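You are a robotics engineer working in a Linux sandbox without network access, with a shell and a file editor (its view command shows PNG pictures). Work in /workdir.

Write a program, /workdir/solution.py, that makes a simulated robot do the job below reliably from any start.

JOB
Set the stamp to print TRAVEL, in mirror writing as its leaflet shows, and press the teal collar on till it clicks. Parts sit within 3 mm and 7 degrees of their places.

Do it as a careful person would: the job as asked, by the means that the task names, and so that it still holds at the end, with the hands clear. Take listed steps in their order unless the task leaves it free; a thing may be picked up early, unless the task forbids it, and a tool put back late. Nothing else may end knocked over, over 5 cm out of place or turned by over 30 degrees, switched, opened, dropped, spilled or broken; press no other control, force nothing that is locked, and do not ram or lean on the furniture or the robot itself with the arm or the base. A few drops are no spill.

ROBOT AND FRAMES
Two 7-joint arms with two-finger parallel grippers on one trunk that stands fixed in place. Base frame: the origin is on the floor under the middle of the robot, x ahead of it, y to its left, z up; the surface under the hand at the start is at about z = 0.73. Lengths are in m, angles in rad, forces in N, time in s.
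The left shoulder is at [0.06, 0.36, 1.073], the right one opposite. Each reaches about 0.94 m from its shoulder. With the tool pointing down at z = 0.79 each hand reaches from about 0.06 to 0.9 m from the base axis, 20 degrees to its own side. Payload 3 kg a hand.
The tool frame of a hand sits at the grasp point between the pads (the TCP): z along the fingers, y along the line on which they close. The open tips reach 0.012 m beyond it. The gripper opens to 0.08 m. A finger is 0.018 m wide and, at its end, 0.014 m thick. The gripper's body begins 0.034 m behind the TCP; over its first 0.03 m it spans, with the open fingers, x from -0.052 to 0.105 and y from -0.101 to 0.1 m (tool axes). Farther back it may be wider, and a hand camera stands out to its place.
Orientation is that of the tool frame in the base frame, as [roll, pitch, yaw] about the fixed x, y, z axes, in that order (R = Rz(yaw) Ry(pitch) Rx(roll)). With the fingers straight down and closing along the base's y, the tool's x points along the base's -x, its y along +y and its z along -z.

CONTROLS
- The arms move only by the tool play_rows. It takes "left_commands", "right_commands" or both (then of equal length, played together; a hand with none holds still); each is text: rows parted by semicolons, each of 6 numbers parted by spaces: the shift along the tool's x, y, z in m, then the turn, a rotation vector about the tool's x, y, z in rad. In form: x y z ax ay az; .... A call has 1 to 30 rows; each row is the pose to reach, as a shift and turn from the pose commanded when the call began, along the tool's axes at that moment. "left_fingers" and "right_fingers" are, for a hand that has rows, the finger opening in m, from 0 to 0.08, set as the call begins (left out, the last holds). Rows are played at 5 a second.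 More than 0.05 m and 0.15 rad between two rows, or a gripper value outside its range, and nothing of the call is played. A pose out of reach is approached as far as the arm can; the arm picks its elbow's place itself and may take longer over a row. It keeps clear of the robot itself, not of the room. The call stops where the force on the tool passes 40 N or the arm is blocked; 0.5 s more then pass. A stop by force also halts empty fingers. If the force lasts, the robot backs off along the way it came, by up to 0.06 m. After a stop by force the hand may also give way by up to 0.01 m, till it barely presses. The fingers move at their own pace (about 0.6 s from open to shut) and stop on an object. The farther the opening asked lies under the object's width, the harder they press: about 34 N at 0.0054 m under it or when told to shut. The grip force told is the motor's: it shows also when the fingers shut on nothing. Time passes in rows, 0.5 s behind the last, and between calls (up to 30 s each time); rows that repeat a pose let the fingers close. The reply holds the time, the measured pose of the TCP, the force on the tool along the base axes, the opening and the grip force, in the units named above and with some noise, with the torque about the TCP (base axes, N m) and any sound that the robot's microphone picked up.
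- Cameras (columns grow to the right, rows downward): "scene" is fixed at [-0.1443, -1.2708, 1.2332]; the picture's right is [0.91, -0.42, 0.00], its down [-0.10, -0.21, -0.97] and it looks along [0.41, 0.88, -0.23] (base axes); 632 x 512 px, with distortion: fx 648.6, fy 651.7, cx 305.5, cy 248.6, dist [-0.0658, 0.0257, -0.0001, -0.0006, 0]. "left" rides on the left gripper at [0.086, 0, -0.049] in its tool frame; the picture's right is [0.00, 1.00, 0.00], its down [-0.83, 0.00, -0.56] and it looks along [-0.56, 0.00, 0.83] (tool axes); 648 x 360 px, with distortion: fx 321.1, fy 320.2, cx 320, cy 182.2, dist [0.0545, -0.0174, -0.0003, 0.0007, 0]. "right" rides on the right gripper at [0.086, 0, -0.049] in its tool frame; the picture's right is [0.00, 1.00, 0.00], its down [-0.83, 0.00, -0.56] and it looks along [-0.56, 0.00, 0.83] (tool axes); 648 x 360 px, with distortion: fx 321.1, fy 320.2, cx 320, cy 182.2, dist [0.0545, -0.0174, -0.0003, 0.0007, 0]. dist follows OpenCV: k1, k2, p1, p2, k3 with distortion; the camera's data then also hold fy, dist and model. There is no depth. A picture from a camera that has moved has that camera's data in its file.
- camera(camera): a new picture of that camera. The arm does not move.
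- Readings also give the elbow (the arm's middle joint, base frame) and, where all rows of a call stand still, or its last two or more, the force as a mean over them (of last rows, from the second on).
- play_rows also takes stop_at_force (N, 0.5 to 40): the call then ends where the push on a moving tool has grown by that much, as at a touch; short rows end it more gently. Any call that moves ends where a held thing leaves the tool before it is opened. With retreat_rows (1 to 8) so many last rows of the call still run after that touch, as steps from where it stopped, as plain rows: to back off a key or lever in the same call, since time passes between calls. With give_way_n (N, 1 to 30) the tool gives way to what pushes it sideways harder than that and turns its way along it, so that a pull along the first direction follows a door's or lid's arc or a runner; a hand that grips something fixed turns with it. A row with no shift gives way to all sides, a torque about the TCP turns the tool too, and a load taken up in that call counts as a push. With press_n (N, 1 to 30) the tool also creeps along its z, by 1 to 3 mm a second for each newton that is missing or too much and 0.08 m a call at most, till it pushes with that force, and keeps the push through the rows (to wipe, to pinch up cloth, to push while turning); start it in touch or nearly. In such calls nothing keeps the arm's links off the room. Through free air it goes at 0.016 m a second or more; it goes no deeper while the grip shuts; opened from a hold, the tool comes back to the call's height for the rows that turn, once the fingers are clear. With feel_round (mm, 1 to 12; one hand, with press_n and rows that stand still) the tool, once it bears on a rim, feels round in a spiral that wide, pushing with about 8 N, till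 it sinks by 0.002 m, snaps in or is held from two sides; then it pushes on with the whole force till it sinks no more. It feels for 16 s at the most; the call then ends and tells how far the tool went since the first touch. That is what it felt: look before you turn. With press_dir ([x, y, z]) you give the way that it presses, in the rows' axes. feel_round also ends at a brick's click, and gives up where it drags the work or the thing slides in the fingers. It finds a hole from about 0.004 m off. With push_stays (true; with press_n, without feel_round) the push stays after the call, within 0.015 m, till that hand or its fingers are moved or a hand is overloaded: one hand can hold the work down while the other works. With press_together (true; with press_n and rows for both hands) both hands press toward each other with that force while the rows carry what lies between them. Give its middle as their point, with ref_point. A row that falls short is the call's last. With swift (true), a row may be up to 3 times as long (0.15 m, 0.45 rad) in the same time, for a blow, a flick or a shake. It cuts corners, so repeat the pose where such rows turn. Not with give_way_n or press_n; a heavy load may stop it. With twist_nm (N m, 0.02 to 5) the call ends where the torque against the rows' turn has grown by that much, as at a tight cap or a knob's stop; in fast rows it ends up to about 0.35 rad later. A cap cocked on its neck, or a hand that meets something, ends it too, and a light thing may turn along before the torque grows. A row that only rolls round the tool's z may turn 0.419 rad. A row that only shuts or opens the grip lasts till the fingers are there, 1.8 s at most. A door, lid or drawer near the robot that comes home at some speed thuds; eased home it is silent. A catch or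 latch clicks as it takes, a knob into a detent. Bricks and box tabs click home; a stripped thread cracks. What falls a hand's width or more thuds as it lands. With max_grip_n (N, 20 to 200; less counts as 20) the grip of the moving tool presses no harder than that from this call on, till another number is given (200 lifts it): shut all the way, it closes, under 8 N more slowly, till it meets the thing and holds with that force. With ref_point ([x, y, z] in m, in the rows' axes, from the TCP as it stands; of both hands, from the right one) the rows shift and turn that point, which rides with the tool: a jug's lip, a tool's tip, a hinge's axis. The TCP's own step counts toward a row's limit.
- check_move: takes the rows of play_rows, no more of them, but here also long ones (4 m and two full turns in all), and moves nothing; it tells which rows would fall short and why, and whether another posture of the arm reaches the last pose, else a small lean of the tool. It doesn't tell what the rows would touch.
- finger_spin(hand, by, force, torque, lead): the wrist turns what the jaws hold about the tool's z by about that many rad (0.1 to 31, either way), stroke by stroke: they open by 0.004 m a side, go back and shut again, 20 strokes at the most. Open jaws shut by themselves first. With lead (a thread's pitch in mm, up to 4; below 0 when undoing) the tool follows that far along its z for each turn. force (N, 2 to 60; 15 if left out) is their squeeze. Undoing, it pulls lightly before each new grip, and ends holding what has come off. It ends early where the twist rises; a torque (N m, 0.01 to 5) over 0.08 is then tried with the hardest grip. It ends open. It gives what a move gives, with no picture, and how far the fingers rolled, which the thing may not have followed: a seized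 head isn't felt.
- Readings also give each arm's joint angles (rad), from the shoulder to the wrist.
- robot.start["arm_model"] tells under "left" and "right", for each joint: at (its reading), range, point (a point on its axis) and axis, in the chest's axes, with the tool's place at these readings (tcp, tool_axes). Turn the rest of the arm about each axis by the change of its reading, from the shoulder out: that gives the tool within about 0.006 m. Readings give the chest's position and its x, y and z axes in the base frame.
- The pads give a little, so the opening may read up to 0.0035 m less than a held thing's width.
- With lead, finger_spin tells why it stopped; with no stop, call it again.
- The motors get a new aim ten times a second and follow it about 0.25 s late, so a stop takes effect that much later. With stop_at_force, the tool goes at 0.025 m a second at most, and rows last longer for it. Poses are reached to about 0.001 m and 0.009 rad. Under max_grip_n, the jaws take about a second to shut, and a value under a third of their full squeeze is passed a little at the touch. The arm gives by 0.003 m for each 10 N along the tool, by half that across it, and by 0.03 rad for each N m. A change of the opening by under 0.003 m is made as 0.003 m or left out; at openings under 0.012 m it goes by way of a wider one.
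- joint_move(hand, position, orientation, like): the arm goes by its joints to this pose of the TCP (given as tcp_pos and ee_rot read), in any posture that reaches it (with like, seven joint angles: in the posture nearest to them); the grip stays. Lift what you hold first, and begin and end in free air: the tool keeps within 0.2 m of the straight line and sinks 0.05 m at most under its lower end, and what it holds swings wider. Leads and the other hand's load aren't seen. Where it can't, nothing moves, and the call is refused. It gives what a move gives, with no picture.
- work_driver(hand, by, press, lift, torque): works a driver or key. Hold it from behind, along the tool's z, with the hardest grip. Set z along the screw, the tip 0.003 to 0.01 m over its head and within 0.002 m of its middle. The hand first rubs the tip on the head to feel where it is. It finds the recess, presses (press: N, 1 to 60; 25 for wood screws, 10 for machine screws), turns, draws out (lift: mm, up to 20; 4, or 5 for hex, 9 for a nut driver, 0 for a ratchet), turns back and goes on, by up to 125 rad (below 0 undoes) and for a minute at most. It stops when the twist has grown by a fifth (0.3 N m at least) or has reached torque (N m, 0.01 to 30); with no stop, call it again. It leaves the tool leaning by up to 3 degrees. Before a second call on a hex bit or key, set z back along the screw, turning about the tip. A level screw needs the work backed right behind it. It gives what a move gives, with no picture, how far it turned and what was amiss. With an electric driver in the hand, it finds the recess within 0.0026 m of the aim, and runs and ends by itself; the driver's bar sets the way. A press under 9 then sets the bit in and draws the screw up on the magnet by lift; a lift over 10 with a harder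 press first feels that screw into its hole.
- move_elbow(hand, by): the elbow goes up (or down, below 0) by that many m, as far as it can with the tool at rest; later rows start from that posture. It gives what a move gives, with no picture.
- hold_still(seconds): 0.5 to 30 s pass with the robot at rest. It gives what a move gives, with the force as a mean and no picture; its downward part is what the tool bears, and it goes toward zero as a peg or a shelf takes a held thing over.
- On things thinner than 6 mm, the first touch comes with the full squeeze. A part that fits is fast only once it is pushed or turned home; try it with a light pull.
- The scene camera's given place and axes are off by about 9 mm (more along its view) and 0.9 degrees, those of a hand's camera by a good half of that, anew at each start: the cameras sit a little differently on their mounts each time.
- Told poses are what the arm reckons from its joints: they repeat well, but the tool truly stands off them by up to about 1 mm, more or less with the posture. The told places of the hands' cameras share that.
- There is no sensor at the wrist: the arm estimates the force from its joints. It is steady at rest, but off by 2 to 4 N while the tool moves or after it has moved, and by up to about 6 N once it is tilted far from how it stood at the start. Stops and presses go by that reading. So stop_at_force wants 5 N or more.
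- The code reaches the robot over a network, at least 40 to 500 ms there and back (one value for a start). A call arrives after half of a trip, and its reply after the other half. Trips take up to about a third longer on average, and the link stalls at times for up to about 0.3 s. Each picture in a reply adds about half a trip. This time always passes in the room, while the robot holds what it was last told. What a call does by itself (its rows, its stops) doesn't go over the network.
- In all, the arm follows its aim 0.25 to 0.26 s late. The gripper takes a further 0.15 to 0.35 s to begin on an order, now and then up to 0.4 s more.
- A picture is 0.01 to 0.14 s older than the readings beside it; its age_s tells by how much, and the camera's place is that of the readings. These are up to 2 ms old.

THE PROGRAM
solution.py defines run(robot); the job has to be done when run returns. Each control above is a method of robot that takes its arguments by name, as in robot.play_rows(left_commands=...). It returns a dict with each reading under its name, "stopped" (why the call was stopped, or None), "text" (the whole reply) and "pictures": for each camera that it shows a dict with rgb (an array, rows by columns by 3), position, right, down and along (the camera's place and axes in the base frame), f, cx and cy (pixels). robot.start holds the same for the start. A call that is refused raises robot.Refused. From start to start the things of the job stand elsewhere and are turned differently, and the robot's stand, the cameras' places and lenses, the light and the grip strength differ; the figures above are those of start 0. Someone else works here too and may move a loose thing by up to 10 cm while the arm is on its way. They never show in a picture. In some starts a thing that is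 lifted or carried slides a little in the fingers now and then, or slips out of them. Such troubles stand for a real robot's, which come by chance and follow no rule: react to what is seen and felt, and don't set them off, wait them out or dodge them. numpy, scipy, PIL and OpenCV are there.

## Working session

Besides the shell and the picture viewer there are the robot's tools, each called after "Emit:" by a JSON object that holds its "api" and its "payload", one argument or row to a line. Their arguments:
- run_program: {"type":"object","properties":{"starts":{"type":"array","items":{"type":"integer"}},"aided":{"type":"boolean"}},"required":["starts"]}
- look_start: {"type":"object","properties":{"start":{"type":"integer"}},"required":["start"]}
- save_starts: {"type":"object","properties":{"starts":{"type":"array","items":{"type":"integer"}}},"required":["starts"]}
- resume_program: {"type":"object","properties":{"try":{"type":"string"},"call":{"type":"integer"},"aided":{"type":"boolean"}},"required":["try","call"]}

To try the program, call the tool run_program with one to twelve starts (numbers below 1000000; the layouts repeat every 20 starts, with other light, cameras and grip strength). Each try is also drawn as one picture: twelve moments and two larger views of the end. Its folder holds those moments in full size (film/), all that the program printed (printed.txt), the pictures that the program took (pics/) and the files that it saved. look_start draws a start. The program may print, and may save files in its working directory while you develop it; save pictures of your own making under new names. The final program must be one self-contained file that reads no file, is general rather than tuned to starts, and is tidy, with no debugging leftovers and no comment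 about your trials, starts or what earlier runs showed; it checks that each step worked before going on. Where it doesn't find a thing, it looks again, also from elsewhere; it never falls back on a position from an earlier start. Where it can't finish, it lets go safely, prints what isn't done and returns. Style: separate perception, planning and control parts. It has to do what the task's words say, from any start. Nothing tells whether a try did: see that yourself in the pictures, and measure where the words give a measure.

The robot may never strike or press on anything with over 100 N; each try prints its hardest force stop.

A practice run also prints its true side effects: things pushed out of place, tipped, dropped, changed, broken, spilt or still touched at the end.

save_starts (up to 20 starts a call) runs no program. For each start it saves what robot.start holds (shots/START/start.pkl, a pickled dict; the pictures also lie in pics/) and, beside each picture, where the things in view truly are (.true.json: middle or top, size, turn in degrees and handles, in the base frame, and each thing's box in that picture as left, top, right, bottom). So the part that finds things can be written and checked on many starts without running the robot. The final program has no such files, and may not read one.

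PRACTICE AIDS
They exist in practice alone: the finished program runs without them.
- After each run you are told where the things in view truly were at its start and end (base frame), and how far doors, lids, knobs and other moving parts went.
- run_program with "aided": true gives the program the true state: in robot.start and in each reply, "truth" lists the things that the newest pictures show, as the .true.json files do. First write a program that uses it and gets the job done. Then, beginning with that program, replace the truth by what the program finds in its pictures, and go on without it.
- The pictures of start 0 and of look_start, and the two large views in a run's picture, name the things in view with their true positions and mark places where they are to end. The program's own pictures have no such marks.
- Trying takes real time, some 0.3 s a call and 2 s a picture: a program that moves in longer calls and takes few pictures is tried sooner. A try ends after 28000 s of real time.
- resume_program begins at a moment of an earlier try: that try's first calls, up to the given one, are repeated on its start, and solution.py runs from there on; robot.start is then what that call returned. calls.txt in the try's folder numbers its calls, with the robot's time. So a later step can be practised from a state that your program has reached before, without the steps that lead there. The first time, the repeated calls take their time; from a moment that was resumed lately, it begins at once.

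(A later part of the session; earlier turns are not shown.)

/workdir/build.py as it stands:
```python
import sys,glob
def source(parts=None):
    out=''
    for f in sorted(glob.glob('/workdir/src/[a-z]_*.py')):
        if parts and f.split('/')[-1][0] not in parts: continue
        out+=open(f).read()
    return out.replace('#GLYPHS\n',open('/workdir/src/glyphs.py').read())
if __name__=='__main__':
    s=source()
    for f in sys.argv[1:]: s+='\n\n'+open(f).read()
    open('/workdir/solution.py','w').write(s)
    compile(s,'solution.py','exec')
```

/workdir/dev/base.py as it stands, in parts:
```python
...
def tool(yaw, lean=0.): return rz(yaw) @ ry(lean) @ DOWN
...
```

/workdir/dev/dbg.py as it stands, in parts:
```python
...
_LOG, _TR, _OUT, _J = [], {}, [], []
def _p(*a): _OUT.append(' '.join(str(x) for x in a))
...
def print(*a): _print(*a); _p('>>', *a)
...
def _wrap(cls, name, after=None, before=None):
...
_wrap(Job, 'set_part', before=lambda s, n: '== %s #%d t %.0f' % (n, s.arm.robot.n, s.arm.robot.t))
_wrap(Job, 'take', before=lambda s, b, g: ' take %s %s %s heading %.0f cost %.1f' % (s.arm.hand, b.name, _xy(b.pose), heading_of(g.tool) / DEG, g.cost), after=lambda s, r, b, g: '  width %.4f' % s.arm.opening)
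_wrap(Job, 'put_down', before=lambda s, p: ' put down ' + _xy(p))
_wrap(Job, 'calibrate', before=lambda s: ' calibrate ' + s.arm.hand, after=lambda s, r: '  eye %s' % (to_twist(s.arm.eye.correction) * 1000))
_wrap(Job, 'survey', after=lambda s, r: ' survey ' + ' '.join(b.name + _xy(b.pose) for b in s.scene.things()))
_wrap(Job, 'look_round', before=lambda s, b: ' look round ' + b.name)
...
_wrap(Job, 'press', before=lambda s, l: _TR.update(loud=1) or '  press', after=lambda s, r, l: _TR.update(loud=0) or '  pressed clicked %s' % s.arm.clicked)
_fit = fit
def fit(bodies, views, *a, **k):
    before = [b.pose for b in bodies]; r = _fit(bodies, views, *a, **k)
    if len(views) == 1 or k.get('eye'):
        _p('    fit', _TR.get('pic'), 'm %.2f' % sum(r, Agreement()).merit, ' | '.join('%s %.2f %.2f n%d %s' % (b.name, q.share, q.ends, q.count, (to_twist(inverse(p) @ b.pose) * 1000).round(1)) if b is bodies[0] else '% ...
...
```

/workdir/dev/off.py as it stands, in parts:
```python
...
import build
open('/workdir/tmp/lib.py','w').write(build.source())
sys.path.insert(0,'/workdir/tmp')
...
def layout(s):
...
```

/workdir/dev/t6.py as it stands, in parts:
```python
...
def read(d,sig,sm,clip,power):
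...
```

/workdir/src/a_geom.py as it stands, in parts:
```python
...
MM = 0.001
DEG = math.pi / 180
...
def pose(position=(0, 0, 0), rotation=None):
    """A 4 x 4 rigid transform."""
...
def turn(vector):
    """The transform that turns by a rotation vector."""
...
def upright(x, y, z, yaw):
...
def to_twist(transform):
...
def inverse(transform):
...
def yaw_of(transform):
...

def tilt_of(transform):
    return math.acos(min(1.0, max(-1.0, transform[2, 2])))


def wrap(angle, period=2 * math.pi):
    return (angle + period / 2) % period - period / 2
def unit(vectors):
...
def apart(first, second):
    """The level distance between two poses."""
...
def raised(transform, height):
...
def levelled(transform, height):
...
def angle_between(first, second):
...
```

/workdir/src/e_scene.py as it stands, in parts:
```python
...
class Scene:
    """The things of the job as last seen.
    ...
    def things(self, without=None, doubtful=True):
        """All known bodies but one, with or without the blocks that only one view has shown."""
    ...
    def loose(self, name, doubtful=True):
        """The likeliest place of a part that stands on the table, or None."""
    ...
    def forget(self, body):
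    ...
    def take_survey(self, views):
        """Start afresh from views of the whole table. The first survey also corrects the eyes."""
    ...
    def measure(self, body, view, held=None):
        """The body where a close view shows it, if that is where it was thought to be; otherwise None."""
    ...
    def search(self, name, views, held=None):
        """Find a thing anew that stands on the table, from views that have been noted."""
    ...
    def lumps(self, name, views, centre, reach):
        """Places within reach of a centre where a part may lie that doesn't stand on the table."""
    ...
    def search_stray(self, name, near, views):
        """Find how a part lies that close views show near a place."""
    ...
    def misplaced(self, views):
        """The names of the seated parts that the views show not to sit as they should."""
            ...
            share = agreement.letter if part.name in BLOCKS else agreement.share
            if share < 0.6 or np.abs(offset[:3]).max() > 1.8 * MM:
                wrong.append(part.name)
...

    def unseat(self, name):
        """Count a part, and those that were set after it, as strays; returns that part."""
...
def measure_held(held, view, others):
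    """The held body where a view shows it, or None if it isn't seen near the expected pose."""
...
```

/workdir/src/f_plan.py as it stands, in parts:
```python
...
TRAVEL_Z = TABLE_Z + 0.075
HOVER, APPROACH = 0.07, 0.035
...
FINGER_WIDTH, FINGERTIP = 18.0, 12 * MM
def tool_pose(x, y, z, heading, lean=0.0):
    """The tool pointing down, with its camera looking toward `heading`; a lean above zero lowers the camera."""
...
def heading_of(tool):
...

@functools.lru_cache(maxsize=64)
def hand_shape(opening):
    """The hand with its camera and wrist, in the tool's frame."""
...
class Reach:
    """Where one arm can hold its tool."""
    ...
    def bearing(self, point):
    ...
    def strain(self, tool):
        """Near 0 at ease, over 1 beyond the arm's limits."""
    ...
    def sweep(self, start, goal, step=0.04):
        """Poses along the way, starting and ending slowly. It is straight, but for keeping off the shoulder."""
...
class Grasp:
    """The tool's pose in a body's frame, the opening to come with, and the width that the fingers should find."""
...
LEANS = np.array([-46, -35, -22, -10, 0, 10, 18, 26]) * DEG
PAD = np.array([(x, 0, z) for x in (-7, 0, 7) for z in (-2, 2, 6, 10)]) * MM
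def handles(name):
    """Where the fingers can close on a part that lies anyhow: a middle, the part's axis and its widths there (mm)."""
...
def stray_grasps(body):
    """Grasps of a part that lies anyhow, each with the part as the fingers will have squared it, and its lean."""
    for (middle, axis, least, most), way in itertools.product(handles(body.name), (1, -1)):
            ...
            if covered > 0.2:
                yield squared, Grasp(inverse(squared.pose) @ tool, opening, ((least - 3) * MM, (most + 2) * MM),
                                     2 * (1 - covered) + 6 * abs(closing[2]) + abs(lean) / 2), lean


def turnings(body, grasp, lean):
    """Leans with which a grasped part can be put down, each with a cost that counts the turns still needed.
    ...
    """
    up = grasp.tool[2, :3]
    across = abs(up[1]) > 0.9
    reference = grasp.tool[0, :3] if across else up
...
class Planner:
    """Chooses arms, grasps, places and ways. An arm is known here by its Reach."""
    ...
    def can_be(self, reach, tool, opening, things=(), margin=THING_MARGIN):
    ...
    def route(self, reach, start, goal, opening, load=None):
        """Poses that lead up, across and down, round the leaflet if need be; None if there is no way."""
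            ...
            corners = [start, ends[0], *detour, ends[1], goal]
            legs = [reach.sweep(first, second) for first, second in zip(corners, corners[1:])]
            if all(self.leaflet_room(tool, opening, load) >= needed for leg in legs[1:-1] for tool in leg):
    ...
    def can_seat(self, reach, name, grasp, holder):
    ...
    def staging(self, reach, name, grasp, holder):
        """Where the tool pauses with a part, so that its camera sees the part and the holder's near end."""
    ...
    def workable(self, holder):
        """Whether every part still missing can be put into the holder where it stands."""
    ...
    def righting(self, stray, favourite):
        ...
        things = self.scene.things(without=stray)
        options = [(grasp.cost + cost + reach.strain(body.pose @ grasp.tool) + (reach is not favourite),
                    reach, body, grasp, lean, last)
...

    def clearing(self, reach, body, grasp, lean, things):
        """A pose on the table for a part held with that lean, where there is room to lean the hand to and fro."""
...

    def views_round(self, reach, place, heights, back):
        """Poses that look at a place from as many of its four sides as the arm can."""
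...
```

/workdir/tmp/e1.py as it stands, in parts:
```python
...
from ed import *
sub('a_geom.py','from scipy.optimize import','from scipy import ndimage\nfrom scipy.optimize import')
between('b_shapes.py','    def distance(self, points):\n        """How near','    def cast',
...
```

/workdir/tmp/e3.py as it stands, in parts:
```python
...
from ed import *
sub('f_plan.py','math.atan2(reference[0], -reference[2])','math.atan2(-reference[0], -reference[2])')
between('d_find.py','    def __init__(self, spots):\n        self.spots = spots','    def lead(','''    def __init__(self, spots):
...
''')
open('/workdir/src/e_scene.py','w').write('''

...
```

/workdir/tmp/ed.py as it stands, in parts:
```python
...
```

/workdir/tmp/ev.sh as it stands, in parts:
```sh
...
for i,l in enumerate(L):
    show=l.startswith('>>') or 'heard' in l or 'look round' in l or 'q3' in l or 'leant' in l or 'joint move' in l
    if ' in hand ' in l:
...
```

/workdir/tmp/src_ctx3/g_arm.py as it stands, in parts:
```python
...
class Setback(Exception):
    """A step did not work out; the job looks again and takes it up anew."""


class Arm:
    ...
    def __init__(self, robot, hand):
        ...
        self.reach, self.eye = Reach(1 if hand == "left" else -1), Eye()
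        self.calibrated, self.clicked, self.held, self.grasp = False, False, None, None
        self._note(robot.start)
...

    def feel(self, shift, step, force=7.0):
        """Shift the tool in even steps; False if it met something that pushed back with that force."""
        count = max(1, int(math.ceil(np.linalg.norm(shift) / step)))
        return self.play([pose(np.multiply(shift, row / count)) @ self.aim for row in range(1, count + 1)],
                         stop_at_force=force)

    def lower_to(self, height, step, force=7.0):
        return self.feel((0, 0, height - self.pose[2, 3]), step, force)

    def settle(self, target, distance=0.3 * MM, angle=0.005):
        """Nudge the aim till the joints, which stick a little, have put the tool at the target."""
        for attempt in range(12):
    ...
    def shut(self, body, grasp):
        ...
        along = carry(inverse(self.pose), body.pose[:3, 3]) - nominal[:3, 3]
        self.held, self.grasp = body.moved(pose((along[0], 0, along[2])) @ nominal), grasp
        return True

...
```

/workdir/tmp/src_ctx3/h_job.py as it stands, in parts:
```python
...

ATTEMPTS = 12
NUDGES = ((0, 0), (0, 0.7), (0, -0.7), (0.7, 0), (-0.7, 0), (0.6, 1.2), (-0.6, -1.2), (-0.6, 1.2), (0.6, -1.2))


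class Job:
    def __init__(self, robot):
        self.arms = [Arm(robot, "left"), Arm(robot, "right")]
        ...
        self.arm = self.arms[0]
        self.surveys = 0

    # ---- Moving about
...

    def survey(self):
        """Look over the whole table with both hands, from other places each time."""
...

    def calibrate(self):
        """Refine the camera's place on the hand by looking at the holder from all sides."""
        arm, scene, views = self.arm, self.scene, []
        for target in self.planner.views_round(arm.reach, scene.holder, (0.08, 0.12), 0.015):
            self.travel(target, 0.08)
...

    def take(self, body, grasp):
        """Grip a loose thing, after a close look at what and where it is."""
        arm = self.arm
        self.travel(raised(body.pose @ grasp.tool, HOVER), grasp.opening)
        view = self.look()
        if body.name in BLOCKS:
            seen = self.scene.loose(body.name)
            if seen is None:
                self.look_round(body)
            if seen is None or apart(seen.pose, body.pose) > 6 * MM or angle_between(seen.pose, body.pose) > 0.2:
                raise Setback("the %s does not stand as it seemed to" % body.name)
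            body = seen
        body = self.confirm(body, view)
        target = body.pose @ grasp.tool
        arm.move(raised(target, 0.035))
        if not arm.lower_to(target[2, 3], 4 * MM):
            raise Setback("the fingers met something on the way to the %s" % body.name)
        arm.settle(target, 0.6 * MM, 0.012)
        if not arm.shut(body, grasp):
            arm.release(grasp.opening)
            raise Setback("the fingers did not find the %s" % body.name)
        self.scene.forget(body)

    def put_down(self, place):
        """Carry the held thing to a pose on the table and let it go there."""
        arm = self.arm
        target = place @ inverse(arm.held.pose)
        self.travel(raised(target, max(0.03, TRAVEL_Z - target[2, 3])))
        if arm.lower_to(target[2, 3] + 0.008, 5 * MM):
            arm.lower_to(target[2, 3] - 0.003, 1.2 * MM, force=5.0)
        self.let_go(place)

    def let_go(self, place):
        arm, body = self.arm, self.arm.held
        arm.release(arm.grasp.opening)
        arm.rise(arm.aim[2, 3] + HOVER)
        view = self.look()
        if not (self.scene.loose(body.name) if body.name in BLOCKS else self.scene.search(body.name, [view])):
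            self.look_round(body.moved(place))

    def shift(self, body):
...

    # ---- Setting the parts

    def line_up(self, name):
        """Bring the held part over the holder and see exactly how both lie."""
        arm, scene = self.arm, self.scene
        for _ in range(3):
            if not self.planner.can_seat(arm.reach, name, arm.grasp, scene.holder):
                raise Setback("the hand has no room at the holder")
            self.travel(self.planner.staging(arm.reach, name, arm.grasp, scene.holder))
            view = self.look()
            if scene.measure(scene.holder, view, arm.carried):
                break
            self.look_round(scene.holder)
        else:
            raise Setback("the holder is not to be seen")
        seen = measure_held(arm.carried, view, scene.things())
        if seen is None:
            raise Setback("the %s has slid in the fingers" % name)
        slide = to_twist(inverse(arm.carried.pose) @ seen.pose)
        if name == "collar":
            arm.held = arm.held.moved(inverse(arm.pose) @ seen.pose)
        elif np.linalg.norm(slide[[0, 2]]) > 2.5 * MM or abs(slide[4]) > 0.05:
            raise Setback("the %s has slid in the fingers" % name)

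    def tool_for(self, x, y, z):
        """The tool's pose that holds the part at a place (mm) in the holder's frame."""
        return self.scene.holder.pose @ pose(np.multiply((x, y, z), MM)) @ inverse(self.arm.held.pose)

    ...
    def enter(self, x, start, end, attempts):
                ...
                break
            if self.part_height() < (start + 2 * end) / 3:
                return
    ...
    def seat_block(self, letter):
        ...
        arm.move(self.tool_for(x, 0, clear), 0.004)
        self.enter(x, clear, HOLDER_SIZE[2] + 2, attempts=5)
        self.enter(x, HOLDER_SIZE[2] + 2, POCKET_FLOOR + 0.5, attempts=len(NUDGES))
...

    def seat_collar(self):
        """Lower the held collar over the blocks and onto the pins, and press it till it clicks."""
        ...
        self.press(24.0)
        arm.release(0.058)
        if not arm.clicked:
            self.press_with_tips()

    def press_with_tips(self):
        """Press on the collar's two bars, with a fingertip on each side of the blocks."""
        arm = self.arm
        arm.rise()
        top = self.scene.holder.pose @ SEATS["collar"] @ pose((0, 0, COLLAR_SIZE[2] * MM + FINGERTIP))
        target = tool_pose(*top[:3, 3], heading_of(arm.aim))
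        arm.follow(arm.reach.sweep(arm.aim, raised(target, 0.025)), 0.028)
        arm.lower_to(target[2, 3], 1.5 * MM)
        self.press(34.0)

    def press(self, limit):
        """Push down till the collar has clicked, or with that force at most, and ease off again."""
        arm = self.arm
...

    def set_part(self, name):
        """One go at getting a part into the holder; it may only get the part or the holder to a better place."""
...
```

```bash
cd /workdir && cat > tmp/e4.py <<'E'
import sys; sys.path.insert(0,'/workdir/tmp')
from ed import *
sub('e_scene.py','> 1.8 * MM','> 2 * MM')
sub('f_plan.py','''@functools.lru_cache(maxsize=64)
def hand_shape''','''def lean_of(tool):
    return math.asin(-tool[2, 0])


@functools.lru_cache(maxsize=64)
def hand_shape''')
sub('f_plan.py','''            legs = [reach.sweep(first, second) for first, second in zip(corners, corners[1:])]''',
'''            legs = [reach.sweep(first, second, 0.04 if load is None else 0.025) for first, second in zip(corners, corners[1:])]''')
sub('f_plan.py','''squared, Grasp(inverse(squared.pose) @ tool, opening, ((least - 3) * MM, (most + 2) * MM),
                                     2 * (1 - covered) + 6 * abs(closing[2]) + abs(lean) / 2), lean''','''squared, Grasp(inverse(squared.pose) @ tool, opening, ((least - 3) * MM, (most + 2) * MM),
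                                     2 * (1 - covered) + 6 * abs(closing[2]) + abs(lean) / 2)''')
sub('f_plan.py','''each with the part as the fingers will have squared it, and its lean."""''','''each with the part as the fingers will have squared it."""''')
sub('f_plan.py','def turnings(body, grasp, lean):','def turnings(body, grasp):')
sub('f_plan.py','''    up = grasp.tool[2, :3]
''','''    lean, up = lean_of(body.pose @ grasp.tool), grasp.tool[2, :3]
''')
between('f_plan.py','        options = [(grasp.cost + cost + reach','    def clearing','''        options = [(grasp.cost + cost + reach.strain(body.pose @ grasp.tool) + (reach is not favourite), reach, body, grasp, lean)
                   for body, grasp in stray_grasps(stray) for lean, cost in turnings(body, grasp) for reach in self.reaches]
        possible = ((reach, body, grasp, lean) for _, reach, body, grasp, lean in sorted(options, key=lambda option: option[0])
                    if self._can_retrieve(reach, body.pose @ grasp.tool, grasp.opening, [stray, *things]))
        for reach, body, grasp, lean in itertools.islice(possible, 8):
            place = self.clearing(reach, body, grasp, lean, things)
            if place is not None:
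                return reach, body, grasp, place
        return None

    def _can_retrieve(self, reach, tool, opening, things):
        """Whether the hand can come along its fingers to that pose. It leans far only toward or from the shoulder."""
        askew = abs(wrap(heading_of(tool) - reach.bearing(tool[:3, 3]), math.pi))
        if abs(lean_of(tool)) > 25 * DEG and askew > 40 * DEG:
            return False
        return all(self.can_be(reach, tool @ pose((0, 0, -back)), opening, things, MM) for back in (0, 0.015, APPROACH))

''')

sub('g_arm.py','''    """A step did not work out; the job looks again and takes it up anew."""
''','''    """A step did not work out, and is to be taken up anew. `lost` is a body that has to be looked for first."""

    def __init__(self, message, lost=None):
        super().__init__(message)
        self.lost = lost
''')
between('g_arm.py','    def feel(','    def settle','''    def feel(self, shift, step, force=7.0):
        """Shift the tool in even steps; False if something that pushed back with that force kept it short of the end."""
        goal = pose(shift) @ self.aim
        count = max(1, int(math.ceil(np.linalg.norm(shift) / step)))
        rows = [pose(np.multiply(shift, row / count)) @ self.aim for row in range(1, count + 1)]
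        return self.play(rows, stop_at_force=force) or np.linalg.norm((goal - self.pose)[:3, 3]) < 1.2 * MM

    def lower_to(self, height, step, force=7.0):
        return self.feel((0, 0, height - self.pose[2, 3]), step, force)

''')
sub('g_arm.py','''        self.calibrated, self.clicked, self.held, self.grasp = False, False, None, None''','''        self.calibrated = self.clicked = False
        self.held = self.grasp = self.taken_from = None''')
sub('g_arm.py','''        self.held, self.grasp = body.moved(pose((along[0], 0, along[2])) @ nominal), grasp
''','''        self.held, self.grasp, self.taken_from = body.moved(pose((along[0], 0, along[2])) @ nominal), grasp, body.pose
''')

between('h_job.py','    def survey(self):','    def calibrate','''    def circle(self, place, heights, back):
        """Views of a place from all round."""
        views = []
        for target in self.planner.views_round(self.arm.reach, place, heights, back):
            self.travel(target, None if self.arm.held else 0.08)
            views.append(self.look())
        return views

    def survey(self, wanted):
        """Look over the whole table with both hands, from more places if it isn't the first time."""
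        views = []
        for arm in sorted(self.arms, key=lambda arm: arm is not self.arm):
            self.use(arm.reach)
            for place in SURVEY + (SECOND_SURVEY if self.surveys else ()):
                target = self.mirrored(arm, *place)
                if self.planner.can_be(arm.reach, target, 0.08):
                    self.travel(target, 0.08)
                    views.append(arm.look())
        self.surveys += 1
        self.scene.take_survey(views)
        if self.scene.table is not None and self.surveys > 1 and not self.scene.loose(wanted, doubtful=False):
            self.trace(wanted, views, (0.55, 0), 0.6)

    def look_round(self, body):
        """Look for a thing that is not where it was, from above that place."""
        self.use(self.planner.nearer_arm(body.middle, self.arm.reach) if self.arm.held is None else self.arm.reach)
        views = self.circle(upright(*body.middle, yaw_of(body.pose)), (0.11 if self.arm.held else 0.19,), 0.05)
        if self.scene.search(body.name, views, self.arm.carried):
            return True
        return body.name != "holder" and self.trace(body.name, views, body.middle, 0.25)

    def trace(self, name, views, centre, reach):
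        """Take a close look at whatever, in some views, may be a part that has fallen over or onto something."""
        scene = self.scene
        for middle in scene.lumps(name, views, centre, reach)[:3]:
            self.use(self.planner.nearer_arm(middle, self.arm.reach))
            close = self.circle(upright(*middle, self.arm.reach.bearing(middle)), (0.13, 0.10), 0.015)
            if scene.search(name, close) or scene.search_stray(name, middle, close):
                return True
        return False

    def confirm(self, body, view):
        """The body as a close view shows it, which has to be near where it was thought to be."""
        found = self.scene.measure(body, view)
        if found is None:
            raise Setback("the %s was not where it had been" % body.name, body)
        return found

''')
sub('h_job.py','''        for target in self.planner.views_round(arm.reach, scene.holder, (0.08, 0.12), 0.015):''','''        for target in self.planner.views_round(arm.reach, scene.holder.pose, (0.08, 0.12), 0.015):''')
between('h_job.py','    def take(self','    # ---- Setting','''    def take(self, body, grasp):
        """Grip a thing that stands on the table, after a close look at what and where it is."""
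        self.travel(raised(body.pose @ grasp.tool, HOVER), grasp.opening)
        view = self.look()
        if body.name in BLOCKS:
            seen = self.scene.loose(body.name)
            if seen is None or apart(seen.pose, body.pose) > 6 * MM or angle_between(seen.pose, body.pose) > 0.2:
                raise Setback("the %s does not stand as it seemed to" % body.name, None if seen else body)
            body = seen
        body = self.confirm(body, view)
        body = body.moved(levelled(body.pose, TABLE_Z))
        self.arm.move(body.pose @ grasp.tool @ pose((0, 0, -APPROACH)))
        self.grip(body, grasp)

    def grip(self, body, grasp):
        """Feel the last of the way to a body, and close on it."""
        arm, target = self.arm, body.pose @ grasp.tool
        if not arm.feel((target - arm.pose)[:3, 3], 4 * MM):
            raise Setback("the fingers met something on the way to the %s" % body.name, body)
        arm.settle(target, 0.6 * MM, 0.012)
        if not arm.shut(body, grasp):
            arm.release(grasp.opening)
            raise Setback("the fingers did not find the %s" % body.name, body)
        self.scene.forget(body)

    def put_down(self, place):
        """Carry the held thing to a pose on the table and let it go there."""
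        arm = self.arm
        target = place @ inverse(arm.held.pose)
        self.travel(raised(target, max(0.03, TRAVEL_Z - target[2, 3])))
        if arm.lower_to(target[2, 3] + 0.008, 5 * MM):
            arm.lower_to(target[2, 3] - 0.003, 1.2 * MM, force=5.0)
        self.let_go(place)

    def let_go(self, place):
        """Open the hand, draw it back and see where the thing has come to rest."""
        arm, body = self.arm, self.arm.held.moved(place)
        arm.release(arm.grasp.opening)
        arm.rise(arm.aim[2, 3] + HOVER)
        if place[2, 2] > 0.99:
            view = self.look()
            if self.scene.loose(body.name) if body.name in BLOCKS else self.scene.search(body.name, [view]):
                return
        self.look_round(body)

    def shift(self, body):
        """Bring a thing to where the hand has room for it."""
        plan = self.planner.shifting(body, self.arm.reach)
        if plan is None:
            raise Setback("the hand has no room at the %s" % body.name, body)
        reach, grasp, place = plan
        self.use(reach)
        self.take(body, grasp)
        if body.name in BLOCKS:
            self.put_down(place)
        else:
            self.arm.play(reach.sweep(self.arm.aim, raised(place @ grasp.tool, 0.5 * MM), 0.005), stop_at_force=20)
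            self.let_go(place)

    def retrieve(self, stray):
        """Pick up a part that lies anyhow and put it on a free part of the table, turning it toward upright."""
        plan = self.planner.righting(stray, self.arm.reach)
        if plan is None:
            raise Setback("the hand has no room at the %s" % stray.name, stray)
        reach, body, grasp, place = plan
        self.use(reach)
        self.travel(body.pose @ grasp.tool @ pose((0, 0, -APPROACH)), grasp.opening)
        self.grip(body, grasp)
        self.arm.rise(self.arm.aim[2, 3] + 0.04)
        self.put_down(place)

    def empty_hand(self):
        """Put down what the hand still holds and draw it back; returns what has slipped out of it, if anything."""
        arm, slipped = self.arm, None
        if not arm.still_holds:
            slipped, arm.held = arm.carried, None
        arm.rise()
        if arm.held:
            place = self.planner.clearing(arm.reach, arm.carried, arm.grasp, lean_of(arm.aim), self.scene.things())
            self.put_down(arm.taken_from if place is None else place)
        return slipped

    def recover(self, setback):
        """Get the hand empty, and find again what is lost. What isn't found is left to the next survey."""
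        lost = self.empty_hand() or setback.lost
        if lost:
            self.scene.forget(lost)
            self.astray = not self.look_round(lost)

''')
between('h_job.py','    def line_up(','    def tool_for','''    def line_up(self, name):
        """Bring the held part over the holder and see exactly how both lie."""
        arm, scene = self.arm, self.scene
        for _ in range(3):
            if not self.planner.can_seat(arm.reach, name, arm.grasp, scene.holder):
                raise Setback("the hand has no room at the holder")
            self.travel(self.planner.staging(arm.reach, name, arm.grasp, scene.holder))
            view = self.look()
            if scene.measure(scene.holder, view, arm.carried):
                break
            self.look_round(scene.holder)
        else:
            raise Setback("the holder is not to be seen", scene.holder)
        seen = measure_held(arm.carried, view, scene.things())
        if seen is None:
            raise Setback("the %s has slid in the fingers" % name)
        slide = to_twist(inverse(arm.carried.pose) @ seen.pose)
        if abs(slide[4]) > 0.12 or name in BLOCKS and (abs(slide[0]) > 2.5 * MM or abs(slide[2]) > 5 * MM):
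            raise Setback("the %s has slid in the fingers" % name)
        if name == "collar":
            arm.held = arm.held.moved(inverse(arm.pose) @ seen.pose)
        elif abs(slide[2]) > 1.2 * MM:
            arm.held = arm.held.moved(arm.held.pose @ pose((0, 0, slide[2])))

''')
sub('h_job.py','if self.part_height() < (start + 2 * end) / 3:','if self.part_height() < 0.4 * start + 0.6 * end:')
between('h_job.py','        self.enter(x, clear, HOLDER_SIZE[2] + 2','    def seat_collar','''        self.enter(x, clear, HOLDER_SIZE[2] + 4, attempts=5)
        self.enter(x, HOLDER_SIZE[2] + 4, POCKET_FLOOR + 0.5, attempts=len(NUDGES))
        along = self.scene.holder.pose[:3, 0]
        for _ in range(0 if last else 3):
            if arm.feel(along * (along @ (self.tool_for(SLOT_X[letter] + 0.5, 0, 0) - arm.pose)[:3, 3]), MM, force=9.0):
                break
        arm.release(0.03)

''')
sub('h_job.py','''        arm.release(0.058)
        if not arm.clicked:
            self.press_with_tips()
''','''        arm.release(0.058)
        self.locked = arm.clicked
''')
between('h_job.py','    def press_with_tips','    def press(','''    def press_with_tips(self):
        """Press on the collar's two bars, with a fingertip on each side of the blocks."""
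        arm, scene = self.arm, self.scene
        top = scene.holder.pose @ SEATS["collar"] @ pose((0, 0, COLLAR_SIZE[2] * MM + FINGERTIP))
        target = tool_pose(*top[:3, 3], heading_of(scene.holder.pose @ arm.grasp.tool))
        self.travel(raised(target, APPROACH), 0.028)
        arm.clicked = False
        arm.lower_to(target[2, 3], 1.5 * MM)
        self.press(34.0)
        self.locked = arm.clicked

''')
between('h_job.py','    def set_part',None,'''    def inspect(self):
        """See that the parts sit in the holder as they should. One that doesn't has to come out again."""
        arm, scene = self.arm, self.scene
        arm.rise()
        over = tool_pose(*scene.holder.pose[:2, 3], TRAVEL_Z + 0.02, heading_of(arm.aim)) @ pose((0.015, 0, 0))
        self.travel(over)
        view = self.look()
        if scene.measure(scene.holder, view) and not scene.misplaced([view]):
            return
        views = self.circle(scene.holder.pose, (0.10, 0.13), 0.015)
        scene.search("holder", views)
        wrong = scene.misplaced(views)
        if wrong and self.locked:
            raise GiveUp("the %s does not sit as it should under the collar" % wrong[0])
        if wrong:
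            raise Setback("the %s does not sit as it should" % wrong[0], scene.unseat(wrong[0]))

    def set_part(self, name):
        """One go at getting a part into the holder; it may only get the part or the holder to a better place."""
        scene = self.scene
        part = scene.loose(name)
        if not self.planner.workable(scene.holder):
            self.shift(scene.holder)
            return
        plan = self.planner.setting(part, self.arm.reach)
        if plan is None:
            self.shift(part)
            return
        self.use(plan[0])
        if not self.arm.calibrated:
            self.calibrate()
            return
        self.take(part, plan[1])
        self.line_up(name)
        if name == "collar":
            self.seat_collar()
        else:
            self.seat_block(name)
        scene.seated.append(name)
        self.inspect()

    # ---- The whole job

    @property
    def missing(self):
        return [name for name in SEATS if name not in self.scene.seated]

    def step(self):
        """Do the next thing that is needed."""
        scene = self.scene
        if scene.strays:
            self.retrieve(max(scene.strays.values(), key=lambda stray: (stray.name == "collar", stray.lowest)))
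        elif not self.missing:
            self.press_with_tips()
            self.inspect()
        elif scene.table is None or self.astray or scene.loose(self.missing[0]) is None:
            self.astray = False
            self.survey(self.missing[0])
        else:
            self.set_part(self.missing[0])

    def assemble(self):
        right = self.arms[1]
        right.move(self.mirrored(right, *PARKED))
        setback, fewest, patience = None, len(SEATS), PATIENCE
        while setback or not self.locked:
            fewest, patience = (len(self.missing), PATIENCE) if len(self.missing) < fewest else (fewest, patience - 1)
            if patience == 0:
                raise GiveUp("no headway in %d steps" % PATIENCE)
            try:
                if setback:
                    self.recover(setback)
                else:
                    self.step()
                setback = None
            except Setback as trouble:
                print("Again, as %s." % trouble)
                setback = trouble

    def withdraw(self):
        """Leave the table with empty hands."""
        self.empty_hand()
        self.swing(PARKED)


def run(robot):
    job = Job(robot)
    try:
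        job.assemble()
        print("The stamp is set to %s and its collar has clicked." % WORD)
    except (GiveUp, Setback, robot.Refused) as trouble:
        undone = ["%s is not in place" % name for name in job.missing] + ["the collar has not clicked"] * (not job.locked)
        print("Not done: %s." % "; ".join([*undone, str(trouble)]))
    try:
        job.withdraw()
    except (Setback, robot.Refused) as trouble:
        print("The hand stays where it is, as %s." % trouble)
''')
sub('h_job.py','ATTEMPTS = 12\n','PATIENCE = 24\n')
sub('h_job.py','''class Job:
    def __init__(self, robot):''','''class GiveUp(Exception):
    """The job can't be finished."""


class Job:
    """`locked` tells that the collar has clicked, `astray` that the whole table has to be looked over again."""

    def __init__(self, robot):''')
sub('h_job.py','''        self.surveys = 0
''','''        self.surveys, self.locked, self.astray = 0, False, False
''')
sub('f_plan.py','''    def views_round(''','''    def nearer_arm(self, point, favourite):
        """The arm that looks at a point with ease."""
        return min(self.reaches, key=lambda reach: reach.strain(tool_pose(*point, reach.bearing(point)))
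                   + 0.5 * (reach is not favourite))

    def views_round(''')
sub('a_geom.py','''def tilt_of(transform):
    return math.acos(min(1.0, max(-1.0, transform[2, 2])))


''','')
E
python3 tmp/e4.py; cat > dev/t12.py <<'E'
from off import *
# righting on the true layouts: a block dropped at random in a random rest
rng=np.random.default_rng(int(sys.argv[1]) if len(sys.argv)>1 else 0)
RESTS={'x+':(1,0,0),'x-':(-1,0,0),'y+':(0,.987,-.16),'y-':(0,-.987,-.16),'down':(0,0,-1),'up':(0,0,1)}
def rest(name,up,xy,yaw):
    b=Body(name,BLOCKS[name],turn((0,0,yaw))@pose(rotation=Rotation.align_vectors([(0,0,1)],[up])[0].as_matrix()))
    b.pose=pose((*(np.array(xy)-b.middle[:2]),-b.lowest))@b.pose; return b
def settle(b):
    k=max(RESTS,key=lambda k:np.dot(RESTS[k],b.pose[2,:3])); w=b.pose[:3,:3]@unit(np.array(RESTS[k],float))
    m=b.middle; short=math.acos(min(1,w[2]))/DEG
    b=b.moved(pose(m)@pose(rotation=Rotation.align_vectors([(0,0,1)],[w])[0].as_matrix())@pose(-m)@b.pose); b.pose=raised(b.pose,-b.lowest); return k,b,short
class Sg:
    trusted=True
    def __init__(s,b): s.b=b;s.letter=b.name
    def block(s,l): return s.b
for s in range(20):
    B,lf=layout(s);sc=Scene();sc.leaflet=lf;sc.holder=B['holder'];sc.collar=B['collar']
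    sc.table=cv2.convexHull(np.float32([b.pose[:2,3] for b in B.values()]))
    R=[Reach(1),Reach(-1)];P=Planner(sc,R);nm=lambda r:'LR'[R.index(r)]
    for trial in range(3):
        name=WORD[rng.integers(6)]; sc.strays={}
        sc.sightings=[Sg(b) for k,b in B.items() if len(k)==1 and k!=name]
        while 1:
            k=list(RESTS)[rng.integers(5)]; u=rng.random(); xy=B[name].pose[:2,3]*u+(1-u)*B['holder'].pose[:2,3]+rng.normal(0,.03,2)
            b=rest(name,RESTS[k],xy,rng.uniform(0,6.28))
            if min(t.distance(b.outline) for t in sc.things())>0 and lf.clearance(b.outline).min()>0: break
        out=[k]; fav=P.nearer_arm(b.middle,R[0]); t0=time.time()
        for step in range(6):
            sc.strays={name:b}; plan=P.righting(b,fav)
            if plan is None: out.append('FAIL lf %.0f near %.0f'%(lf.clearance(b.middle)*1000,1000*min(t.distance(b.outline) for t in sc.things(b)))); break
            fav,sq,g,place=plan; t1,t2=sq.pose@g.tool,place@g.tool
            k,nb,short=settle(sq.moved(place))
            out.append('[%s ax%d %.0f>%.0f z%.0f %.0fmm sh%.0f] %s'%(nm(fav),np.abs(g.tool[:3,1]).argmax(),lean_of(t1)/DEG,lean_of(t2)/DEG,t1[2,3]*1000-730,apart(t1,t2)*1000,short,k)); b=nb
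            if P.route(fav,t1,t2,.03,sq.moved(inverse(g.tool)).outline) is None: out.append('NOROUTE')
            if k=='up': break
        print(s,name,' '.join(out),'%.1fs'%(time.time()-t0),flush=True)
E
cd dev && python3 t12.py
```

```text
0 L y- [L ax0 26>-46 z16 398mm sh27] up 0.1s
0 V down [L ax0 18>-46 z18 50mm sh17] y+ [L ax0 26>-46 z16 30mm sh27] up 0.1s
0 R down [R ax1 26>-46 z24 321mm sh18] x- [R ax1 26>-46 z18 27mm sh18] up 0.2s
1 L x+ [L ax1 -46>26 z18 35mm sh18] up 0.1s
1 A y- [L ax0 -46>26 z17 231mm sh27] up 0.1s
1 A down [L ax0 0>0 z34 154mm sh0] down [L ax0 -46>26 z17 3mm sh9] y+ [L ax0 -46>26 z17 172mm sh27] up 0.3s
2 E x- [L ax1 -10>-10 z15 134mm sh0] x- [L ax1 26>-46 z17 27mm sh18] up 0.1s
2 E x- [R ax2 0>0 z13 100mm sh0] x- [R ax1 10>10 z15 13mm sh0] x- [R ax1 0>0 z13 13mm sh0] x- [R ax1 0>0 z13 7mm sh0] x- [R ax1 0>0 z13 23mm sh0] x- [R ax1 26>-46 z17 24mm sh18] up 0.3s
2 A down [L ax0 18>-46 z18 144mm sh17] y+ [L ax0 26>-46 z16 18mm sh27] up 0.1s
3 E y- [L ax0 -46>26 z29 40mm sh27] up 0.1s
3 T y+ [L ax2 0>0 z17 62mm sh9] y+ [L ax0 26>-46 z16 10mm sh27] up 0.1s
3 L y- [L ax0 -0>9 z17 184mm sh9] y- [L ax0 26>-46 z16 8mm sh27] up 0.1s
4 L x- [L ax1 26>-46 z17 58mm sh18] up 0.0s
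4 E x+ [R ax1 26>-46 z21 349mm sh18] up 0.1s
4 V down [L ax0 -46>26 z17 174mm sh9] y+ [L ax0 26>-46 z16 10mm sh27] up 0.1s
5 L down [L ax0 18>-46 z20 18mm sh17] y- [L ax0 26>-46 z16 18mm sh27] up 0.1s
5 T y- [R ax0 26>-46 z18 171mm sh27] up 0.1s
5 R y+ [L ax0 0>9 z17 28mm sh9] y+ [L ax0 -46>26 z19 15mm sh27] up 0.1s
6 R down FAIL lf 188 near 28 0.3s
6 E down FAIL lf 86 near 42 0.3s
6 E y- FAIL lf 20 near 132 0.0s
7 T y+ [L ax0 -0>9 z17 149mm sh9] y+ [L ax0 -46>26 z17 10mm sh27] up 0.2s
7 E x+ [L ax1 26>-46 z17 233mm sh18] up 0.0s
7 A y+ [L ax0 -10>-1 z20 160mm sh9] y+ [L ax0 26>-46 z16 18mm sh27] up 0.3s
8 L x- [L ax1 26>-46 z17 50mm sh18] up 0.0s
8 V down [L ax0 18>-46 z20 104mm sh17] y- [L ax0 26>-46 z16 18mm sh27] up 0.1s
8 R y- [L ax0 -0>-9 z17 35mm sh9] y- [L ax0 26>-46 z16 18mm sh27] up 0.1s
9 L y- [L ax0 26>-46 z16 76mm sh27] up 0.1s
9 A y- [L ax0 26>-46 z28 149mm sh27] up 0.1s
9 V down [L ax0 18>-46 z18 94mm sh17] y- [L ax0 26>-46 z16 8mm sh27] up 0.1s
10 V down FAIL lf 40 near 58 0.6s
10 T x- FAIL lf 55 near 68 0.0s
10 A y+ [L ax0 -10>-19 z32 344mm sh9] y+ [L ax0 -10>-19 z16 3mm sh9] y+ [L ax0 -10>-19 z16 3mm sh9] y+ [L ax0 -10>-19 z16 8mm sh9] y+ [L ax0 -10>-19 z16 13mm sh9] y+ [L ax0 -10>-19 z16 4mm sh9] y+ 0.4s
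11 T x+ [L ax1 0>0 z14 409mm sh0] x+ [L ax1 -0>-0 z14 6mm sh0] x+ [L ax1 -0>-0 z14 6mm sh0] x+ FAIL lf 162 near 22 0.8s
11 T y- FAIL lf 88 near 13 0.6s
11 V y- [L ax0 0>-9 z17 13mm sh9] y- [L ax0 26>-46 z18 20mm sh27] up 0.1s
12 E x+ [L ax1 10>10 z15 234mm sh0] x+ [L ax1 26>-46 z17 16mm sh18] up 0.1s
12 E y+ [L ax0 -0>9 z17 182mm sh9] y+ [L ax0 -46>26 z17 24mm sh27] up 0.1s
12 L y- [L ax0 -0>-9 z17 55mm sh9] y- [L ax0 26>-46 z18 30mm sh27] up 0.1s
13 L down [L ax0 18>-46 z18 34mm sh17] y- [L ax0 26>-46 z16 5mm sh27] up 0.1s
13 T down [L ax0 18>-46 z28 117mm sh17] y+ [L ax0 26>-46 z16 42mm sh27] up 0.1s
13 A y+ [L ax0 0>9 z17 204mm sh9] y+ [L ax0 26>-46 z16 20mm sh27] up 0.1s
14 T y+ [L ax2 -0>-0 z23 90mm sh9] y+ [L ax0 26>-46 z16 8mm sh27] up 0.2s
14 L y- [L ax0 26>-46 z16 25mm sh27] up 0.0s
14 A down [L ax0 18>-46 z18 44mm sh17] y+ [L ax0 26>-46 z16 3mm sh27] up 0.1s
15 R down [L ax0 26>-46 z17 28mm sh9] y- [L ax0 26>-46 z16 16mm sh27] up 0.1s
15 T x- [L ax1 0>0 z14 213mm sh0] x- [L ax1 26>-46 z16 16mm sh18] up 0.1s
15 A x+ [L ax1 26>-46 z16 231mm sh18] up 0.1s
16 R y+ [R ax0 0>-9 z17 16mm sh9] y+ [R ax0 26>-46 z16 3mm sh27] up 0.1s
16 R y+ [L ax0 -0>-9 z17 148mm sh9] y+ FAIL lf 150 near 48 0.6s
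16 A x- [L ax2 10>10 z15 157mm sh0] x- [L ax1 26>-46 z16 11mm sh18] up 0.1s
17 R x- [L ax1 18>18 z16 60mm sh0] x- [L ax1 -46>26 z17 19mm sh18] up 0.1s
17 R y- [R ax0 26>-46 z22 188mm sh27] up 0.1s
17 A y- [L ax0 26>-46 z16 26mm sh27] up 0.0s
18 E y- [R ax0 26>-46 z16 186mm sh27] up 0.1s
18 V down [L ax0 -46>26 z25 147mm sh9] y- [L ax0 -46>26 z19 10mm sh27] up 0.1s
18 E down [L ax0 18>-46 z18 40mm sh17] y+ [L ax0 26>-46 z16 3mm sh27] up 0.1s
19 A down [L ax0 18>-46 z18 151mm sh17] y+ [L ax0 26>-46 z16 18mm sh27] up 0.1s
19 T y+ [L ax0 26>-46 z16 212mm sh27] up 0.1s
19 V x+ [L ax1 -0>-0 z15 69mm sh0] x+ [L ax1 -10>-10 z15 11mm sh0] x+ [L ax1 26>-46 z16 18mm sh18] up 0.1s
```

```bash
cd /workdir && cat > tmp/e5.py <<'E'
import sys; sys.path.insert(0,'/workdir/tmp')
from ed import *
between('f_plan.py','def stray_grasps(body):','def turnings','''def stray_grasps(body):
    """Grasps of a part that lies anyhow, each with the part as the fingers will have squared it."""
    for (middle, axis, least, most), way, skew in itertools.product(handles(body.name), (1, -1), (0, -15, 15, -30, 30)):
        middle, closing = carry(body.pose, np.multiply(middle, MM)), way * body.pose[:3, axis]
        heading = math.atan2(-closing[0], closing[1]) + skew * DEG
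        squaring = np.cross(closing, tool_pose(0, 0, 0, heading)[:3, 1])
        askew = math.hypot(math.asin(closing[2]), skew * DEG)
        if askew > 38 * DEG:
            continue
        squared = body.moved(pose(middle) @ turn(unit(squaring) * askew) @ pose(-middle) @ body.pose)
        widths = np.array([least - 3, most + 2 + 20 * askew]) * MM
        for lean, rise in itertools.product(LEANS, range(0, 17, 2)):
            tool = tool_pose(*middle + (0, 0, rise * MM), heading, lean) @ pose((0, 0, -4 * MM))
            covered = np.mean(squared.gaps(carry(tool, PAD + (0, (least / 2 - 1) * MM, 0))) == 0)
            if covered > 0.2:
                yield squared, Grasp(inverse(squared.pose) @ tool, round(widths[1] + 11 * MM, 3), widths,
                                     2 * (1 - covered) + 60 * askew ** 2 + abs(lean) / 2)


''')
between('f_plan.py','    def _can_retrieve','    def nearer_arm','''    def _can_retrieve(self, reach, tool, opening, things, margin=MM):
        """Whether the hand can come along its fingers to that pose. It leans far only toward or from the shoulder."""
        askew = abs(wrap(heading_of(tool) - reach.bearing(tool[:3, 3]), math.pi))
        if abs(lean_of(tool)) > 25 * DEG and askew > 50 * DEG:
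            return False
        return all(self.can_be(reach, tool @ pose((0, 0, -back)), opening, things, margin) for back in (0, 0.015, APPROACH))

    def clearing(self, reach, body, grasp, lean, things):
        """A pose on the table for a part held with that lean, where there is room to lean the hand to and fro."""
        outlines = np.concatenate([thing.outline for thing in things])
        across = math.pi / 2 * (abs(grasp.tool[2, 1]) > 0.9)
        there = body.moved(tool_pose(0, 0, 0, -reach.side * across, lean) @ inverse(grasp.tool))
        there.pose = pose((*-there.middle[:2], -there.lowest)) @ there.pose
        if Body("hand", hand_shape(grasp.opening), there.pose @ grasp.tool).lowest < MM:
            return None
        spots = sorted(self._free_spots(body, outlines), key=lambda option: option[1] + 5 * max(0.0, 0.07 - option[2]))
        for (spot, _, _), swing, flip in itertools.product(spots, (0, -0.3, 0.3, -0.6, 0.6), (0, math.pi)):
            frame = upright(*spot[:2], 0, reach.bearing(spot) + swing + flip)
            place = frame @ there.pose
            if (all(self._can_retrieve(reach, frame @ tool_pose(x, 0, TABLE_Z + 0.017, 0, limit), 0.04, things, 6 * MM)
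                    for limit in LEANS[[0, -1]] for x in (-0.015, 0.015))
                    and body.moved(place).distance(outlines) > 12 * MM
                    and self.can_be(reach, place @ grasp.tool, grasp.opening, things)):
                return place
        return None

''')
E
python3 tmp/e5.py; cd dev; python3 t12.py | awk '{n=gsub(/\[/,"["); if (n>3 || /FAIL|NOROUTE/ || $NF+0>3) print; else ok++} END {print ok, "ok"}'
```

```text
8 okTraceback (most recent call last):
  File "/workdir/dev/t12.py", line 29, in <module>
    sc.strays={name:b}; plan=P.righting(b,fav)
                             ~~~~~~~~~~^^^^^^^
  File "/workdir/tmp/lib.py", line 1388, in righting
    for body, grasp in stray_grasps(stray) for lean, cost in turnings(body, grasp) for reach in self.reaches]
                       ~~~~~~~~~~~~^^^^^^^
  File "/workdir/tmp/lib.py", line 1229, in stray_grasps
    askew = math.hypot(math.asin(closing[2]), skew * DEG)
                       ~~~~~~~~~^^^^^^^^^^^^
ValueError: math domain error
```

```bash
cd /workdir && sed -i 's/askew = math.hypot(math.asin(closing\[2\]), skew \* DEG)/askew = math.hypot(math.atan2(closing[2], math.hypot(*closing[:2])), skew * DEG)/' src/f_plan.py; cd dev; python3 t12.py | awk '{n=gsub(/\[/,"["); if (n>3 || /FAIL|NOROUTE/ || $NF+0>3) print; else ok++} END {print ok, "ok"}'
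```

```text
6 R down FAIL lf 188 near 28 3.7s
6 E down FAIL lf 86 near 42 3.9s
6 E y- FAIL lf 20 near 132 3.7s
7 T y+ FAIL lf 223 near 23 4.4s
11 T x+ [L ax1 0>0 z14 357mm sh0] x+ FAIL lf 249 near 28 2.8s
11 T y- FAIL lf 88 near 13 2.6s
54 ok
```

```bash
cd /workdir && cat > tmp/e6.py <<'E'
import sys; sys.path.insert(0,'/workdir/tmp')
from ed import *
between('f_plan.py','    def clearing(','    def nearer_arm','''    def clearing(self, reach, body, grasp, lean, things):
        """A free pose on the table for a part that is held with that lean, or None."""
        there = body.moved(tool_pose(0, 0, 0, 0, lean) @ inverse(grasp.tool))
        there.pose = pose((*-there.middle[:2], -there.lowest)) @ there.pose
        if Body("hand", hand_shape(grasp.opening), there.pose @ grasp.tool).lowest < MM:
            return None
        outlines = np.concatenate([thing.outline for thing in things])
        spots = sorted(self._free_spots(body, outlines), key=lambda option: option[1] + 5 * max(0.0, 0.07 - option[2]))
        for (spot, _, _), swing in itertools.product(spots, (0, -30, 30, 180, 150, 210, -60, 60, -90, 90, -120, 120)):
            placed = body.moved(upright(*spot[:2], 0, reach.bearing(spot) + swing * DEG) @ there.pose)
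            if (self._can_retrieve(reach, placed.pose @ grasp.tool, grasp.opening, things, 4 * MM)
                    and placed.distance(outlines) > 12 * MM and self._can_go_on(reach, placed, things)):
                return placed.pose
        return None

    def _can_go_on(self, reach, body, things):
        """Whether a part put down like that stands upright, or leaves room for a hand that leans over its letter."""
        if body.name not in BLOCKS or body.pose[2, 2] > 0.7:
            return True
        x, y = body.pose[:2, 2 if body.pose[2, 2] > -0.7 else 1]
        frame = upright(*body.middle[:2], TABLE_Z + 0.017, math.atan2(y, x))
        return any(all(self._can_retrieve(reach, frame @ tool_pose(0.012 * off, 0, 0, heading + 0.15 * off, lean),
                                          0.04, things, 5 * MM) for off in (-1, 1))
                   for heading, lean in ((0, LEANS[0]), (math.pi, LEANS[-1])))

''')
E
python3 tmp/e6.py; cd dev; for k in 0 1; do python3 t12.py $k | awk '{n=gsub(/\[/,"["); if (n>3 || /FAIL|NOROUTE/ || $NF+0>3) print; else ok++} END {print ok, "ok"}' & done; wait
```

```text
60 ok
60 ok
```

```bash
cd /workdir && cat > tmp/e7.py <<'E'
import sys; sys.path.insert(0,'/workdir/tmp')
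from ed import *
sub('/workdir/dev/dbg.py',"_wrap(Job, 'survey', after=lambda s, r:","_wrap(Job, 'survey', after=lambda s, r, w:")
sub('/workdir/dev/dbg.py',"_fit = fit\n","""_st = lambda b: 'None' if b is None else '%s mid %s up %s low %.1f' % (b.name, (b.middle * 1000).round(0), b.pose[2, :3], b.lowest * 1000)
_wrap(Scene, 'lumps', after=lambda s, r, *a: '  lumps %s %s' % (_TR.get('pic'), [(m * 1000).round(0).tolist() for m in r]))
_wrap(Scene, 'search_stray', after=lambda s, r, *a: '  stray ' + _st(r))
_wrap(Scene, 'misplaced', after=lambda s, r, v: '  misplaced %s' % r)
_wrap(Planner, 'righting', after=lambda s, r, b, f: ' righting ' + ('None' if r is None else 'side %d axis %d lean %.0f -> %.0f z %.0f cost %.1f to %s' % (r[0].side, np.abs(r[2].tool[:3, 1]).argmax(), lean_of(r[1].pose @ r[2].tool) / DEG, lean_of(r[3] @ r[2].tool) / DEG, (r[1].pose @ r[2].tool)[2, 3] * 1000 - 730, r[2].cost, _st(r[1].moved(r[3])))))
_wrap(Job, 'grip', after=lambda s, r, b, g: '  width %.4f' % s.arm.opening)
_fit = fit
""")
sub('/workdir/dev/dbg.py',", after=lambda s, r, b, g: '  width %.4f' % s.arm.opening)\n_wrap(Job, 'put_down'",")\n_wrap(Job, 'put_down'")
sub('/workdir/dev/dbg.py',"if len(views) == 1 or k.get('eye'):","if len(views) == 1 or k.get('eye') or bodies[0].play is SEATED:")
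open('/workdir/dev/inj.py','w').write('''
_line_up, _dropped, _rng = Job.line_up, set(), []
def _inj(s, name):
    arm = s.arm
    if not _rng: _rng.append(np.random.default_rng(int(arm.robot.start['pictures']['left']['rgb'].sum()) % 100000))
    rng = _rng[0]
    if name not in _dropped:
        _dropped.add(name)
        if rng.random() < (0.8 if name == 'collar' else 0.55):
            goal = s.planner.staging(arm.reach, name, arm.grasp, s.scene.holder)
            mode = rng.choice(['carry', 'carry', 'tilt', 'over'])
            if mode == 'tilt': goal = goal @ turn((0, rng.choice([-1, 1]) * rng.uniform(0.3, 0.5), 0))
            if mode == 'over' and name == 'collar': goal = s.tool_for(rng.normal(0, 12), rng.normal(0, 12), 50)
            way = s.planner.route(arm.reach, arm.aim, goal, 0.03, arm.held.outline)
            cut = len(way) - 1 if mode == 'over' else int(len(way) * rng.uniform(0.35, 0.85))
            _p(' INJECT', name, mode, cut, len(way))
            arm.play(way[:cut]); arm.play(way[cut:cut + 5], fingers=0.07); arm.play([arm.aim], fingers=0.0)
            raise Setback('the %s was dropped for a test' % name)
    return _line_up(s, name)
Job.line_up = _inj
''')
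s=open('/workdir/tmp/ev.sh').read()
s=s.replace("or 'joint move' in l","or 'joint move' in l or l.startswith((' INJ',' righting','  stray','  lumps')) or ('misplaced' in l and '[]' not in l)")
open('/workdir/tmp/ev.sh','w').write(s)
E
python3 tmp/e7.py; python3 build.py dev/dbg.py dev/inj.py; python3 -m pyflakes solution.py 2>/dev/null | head
```

```text
(no output)
```

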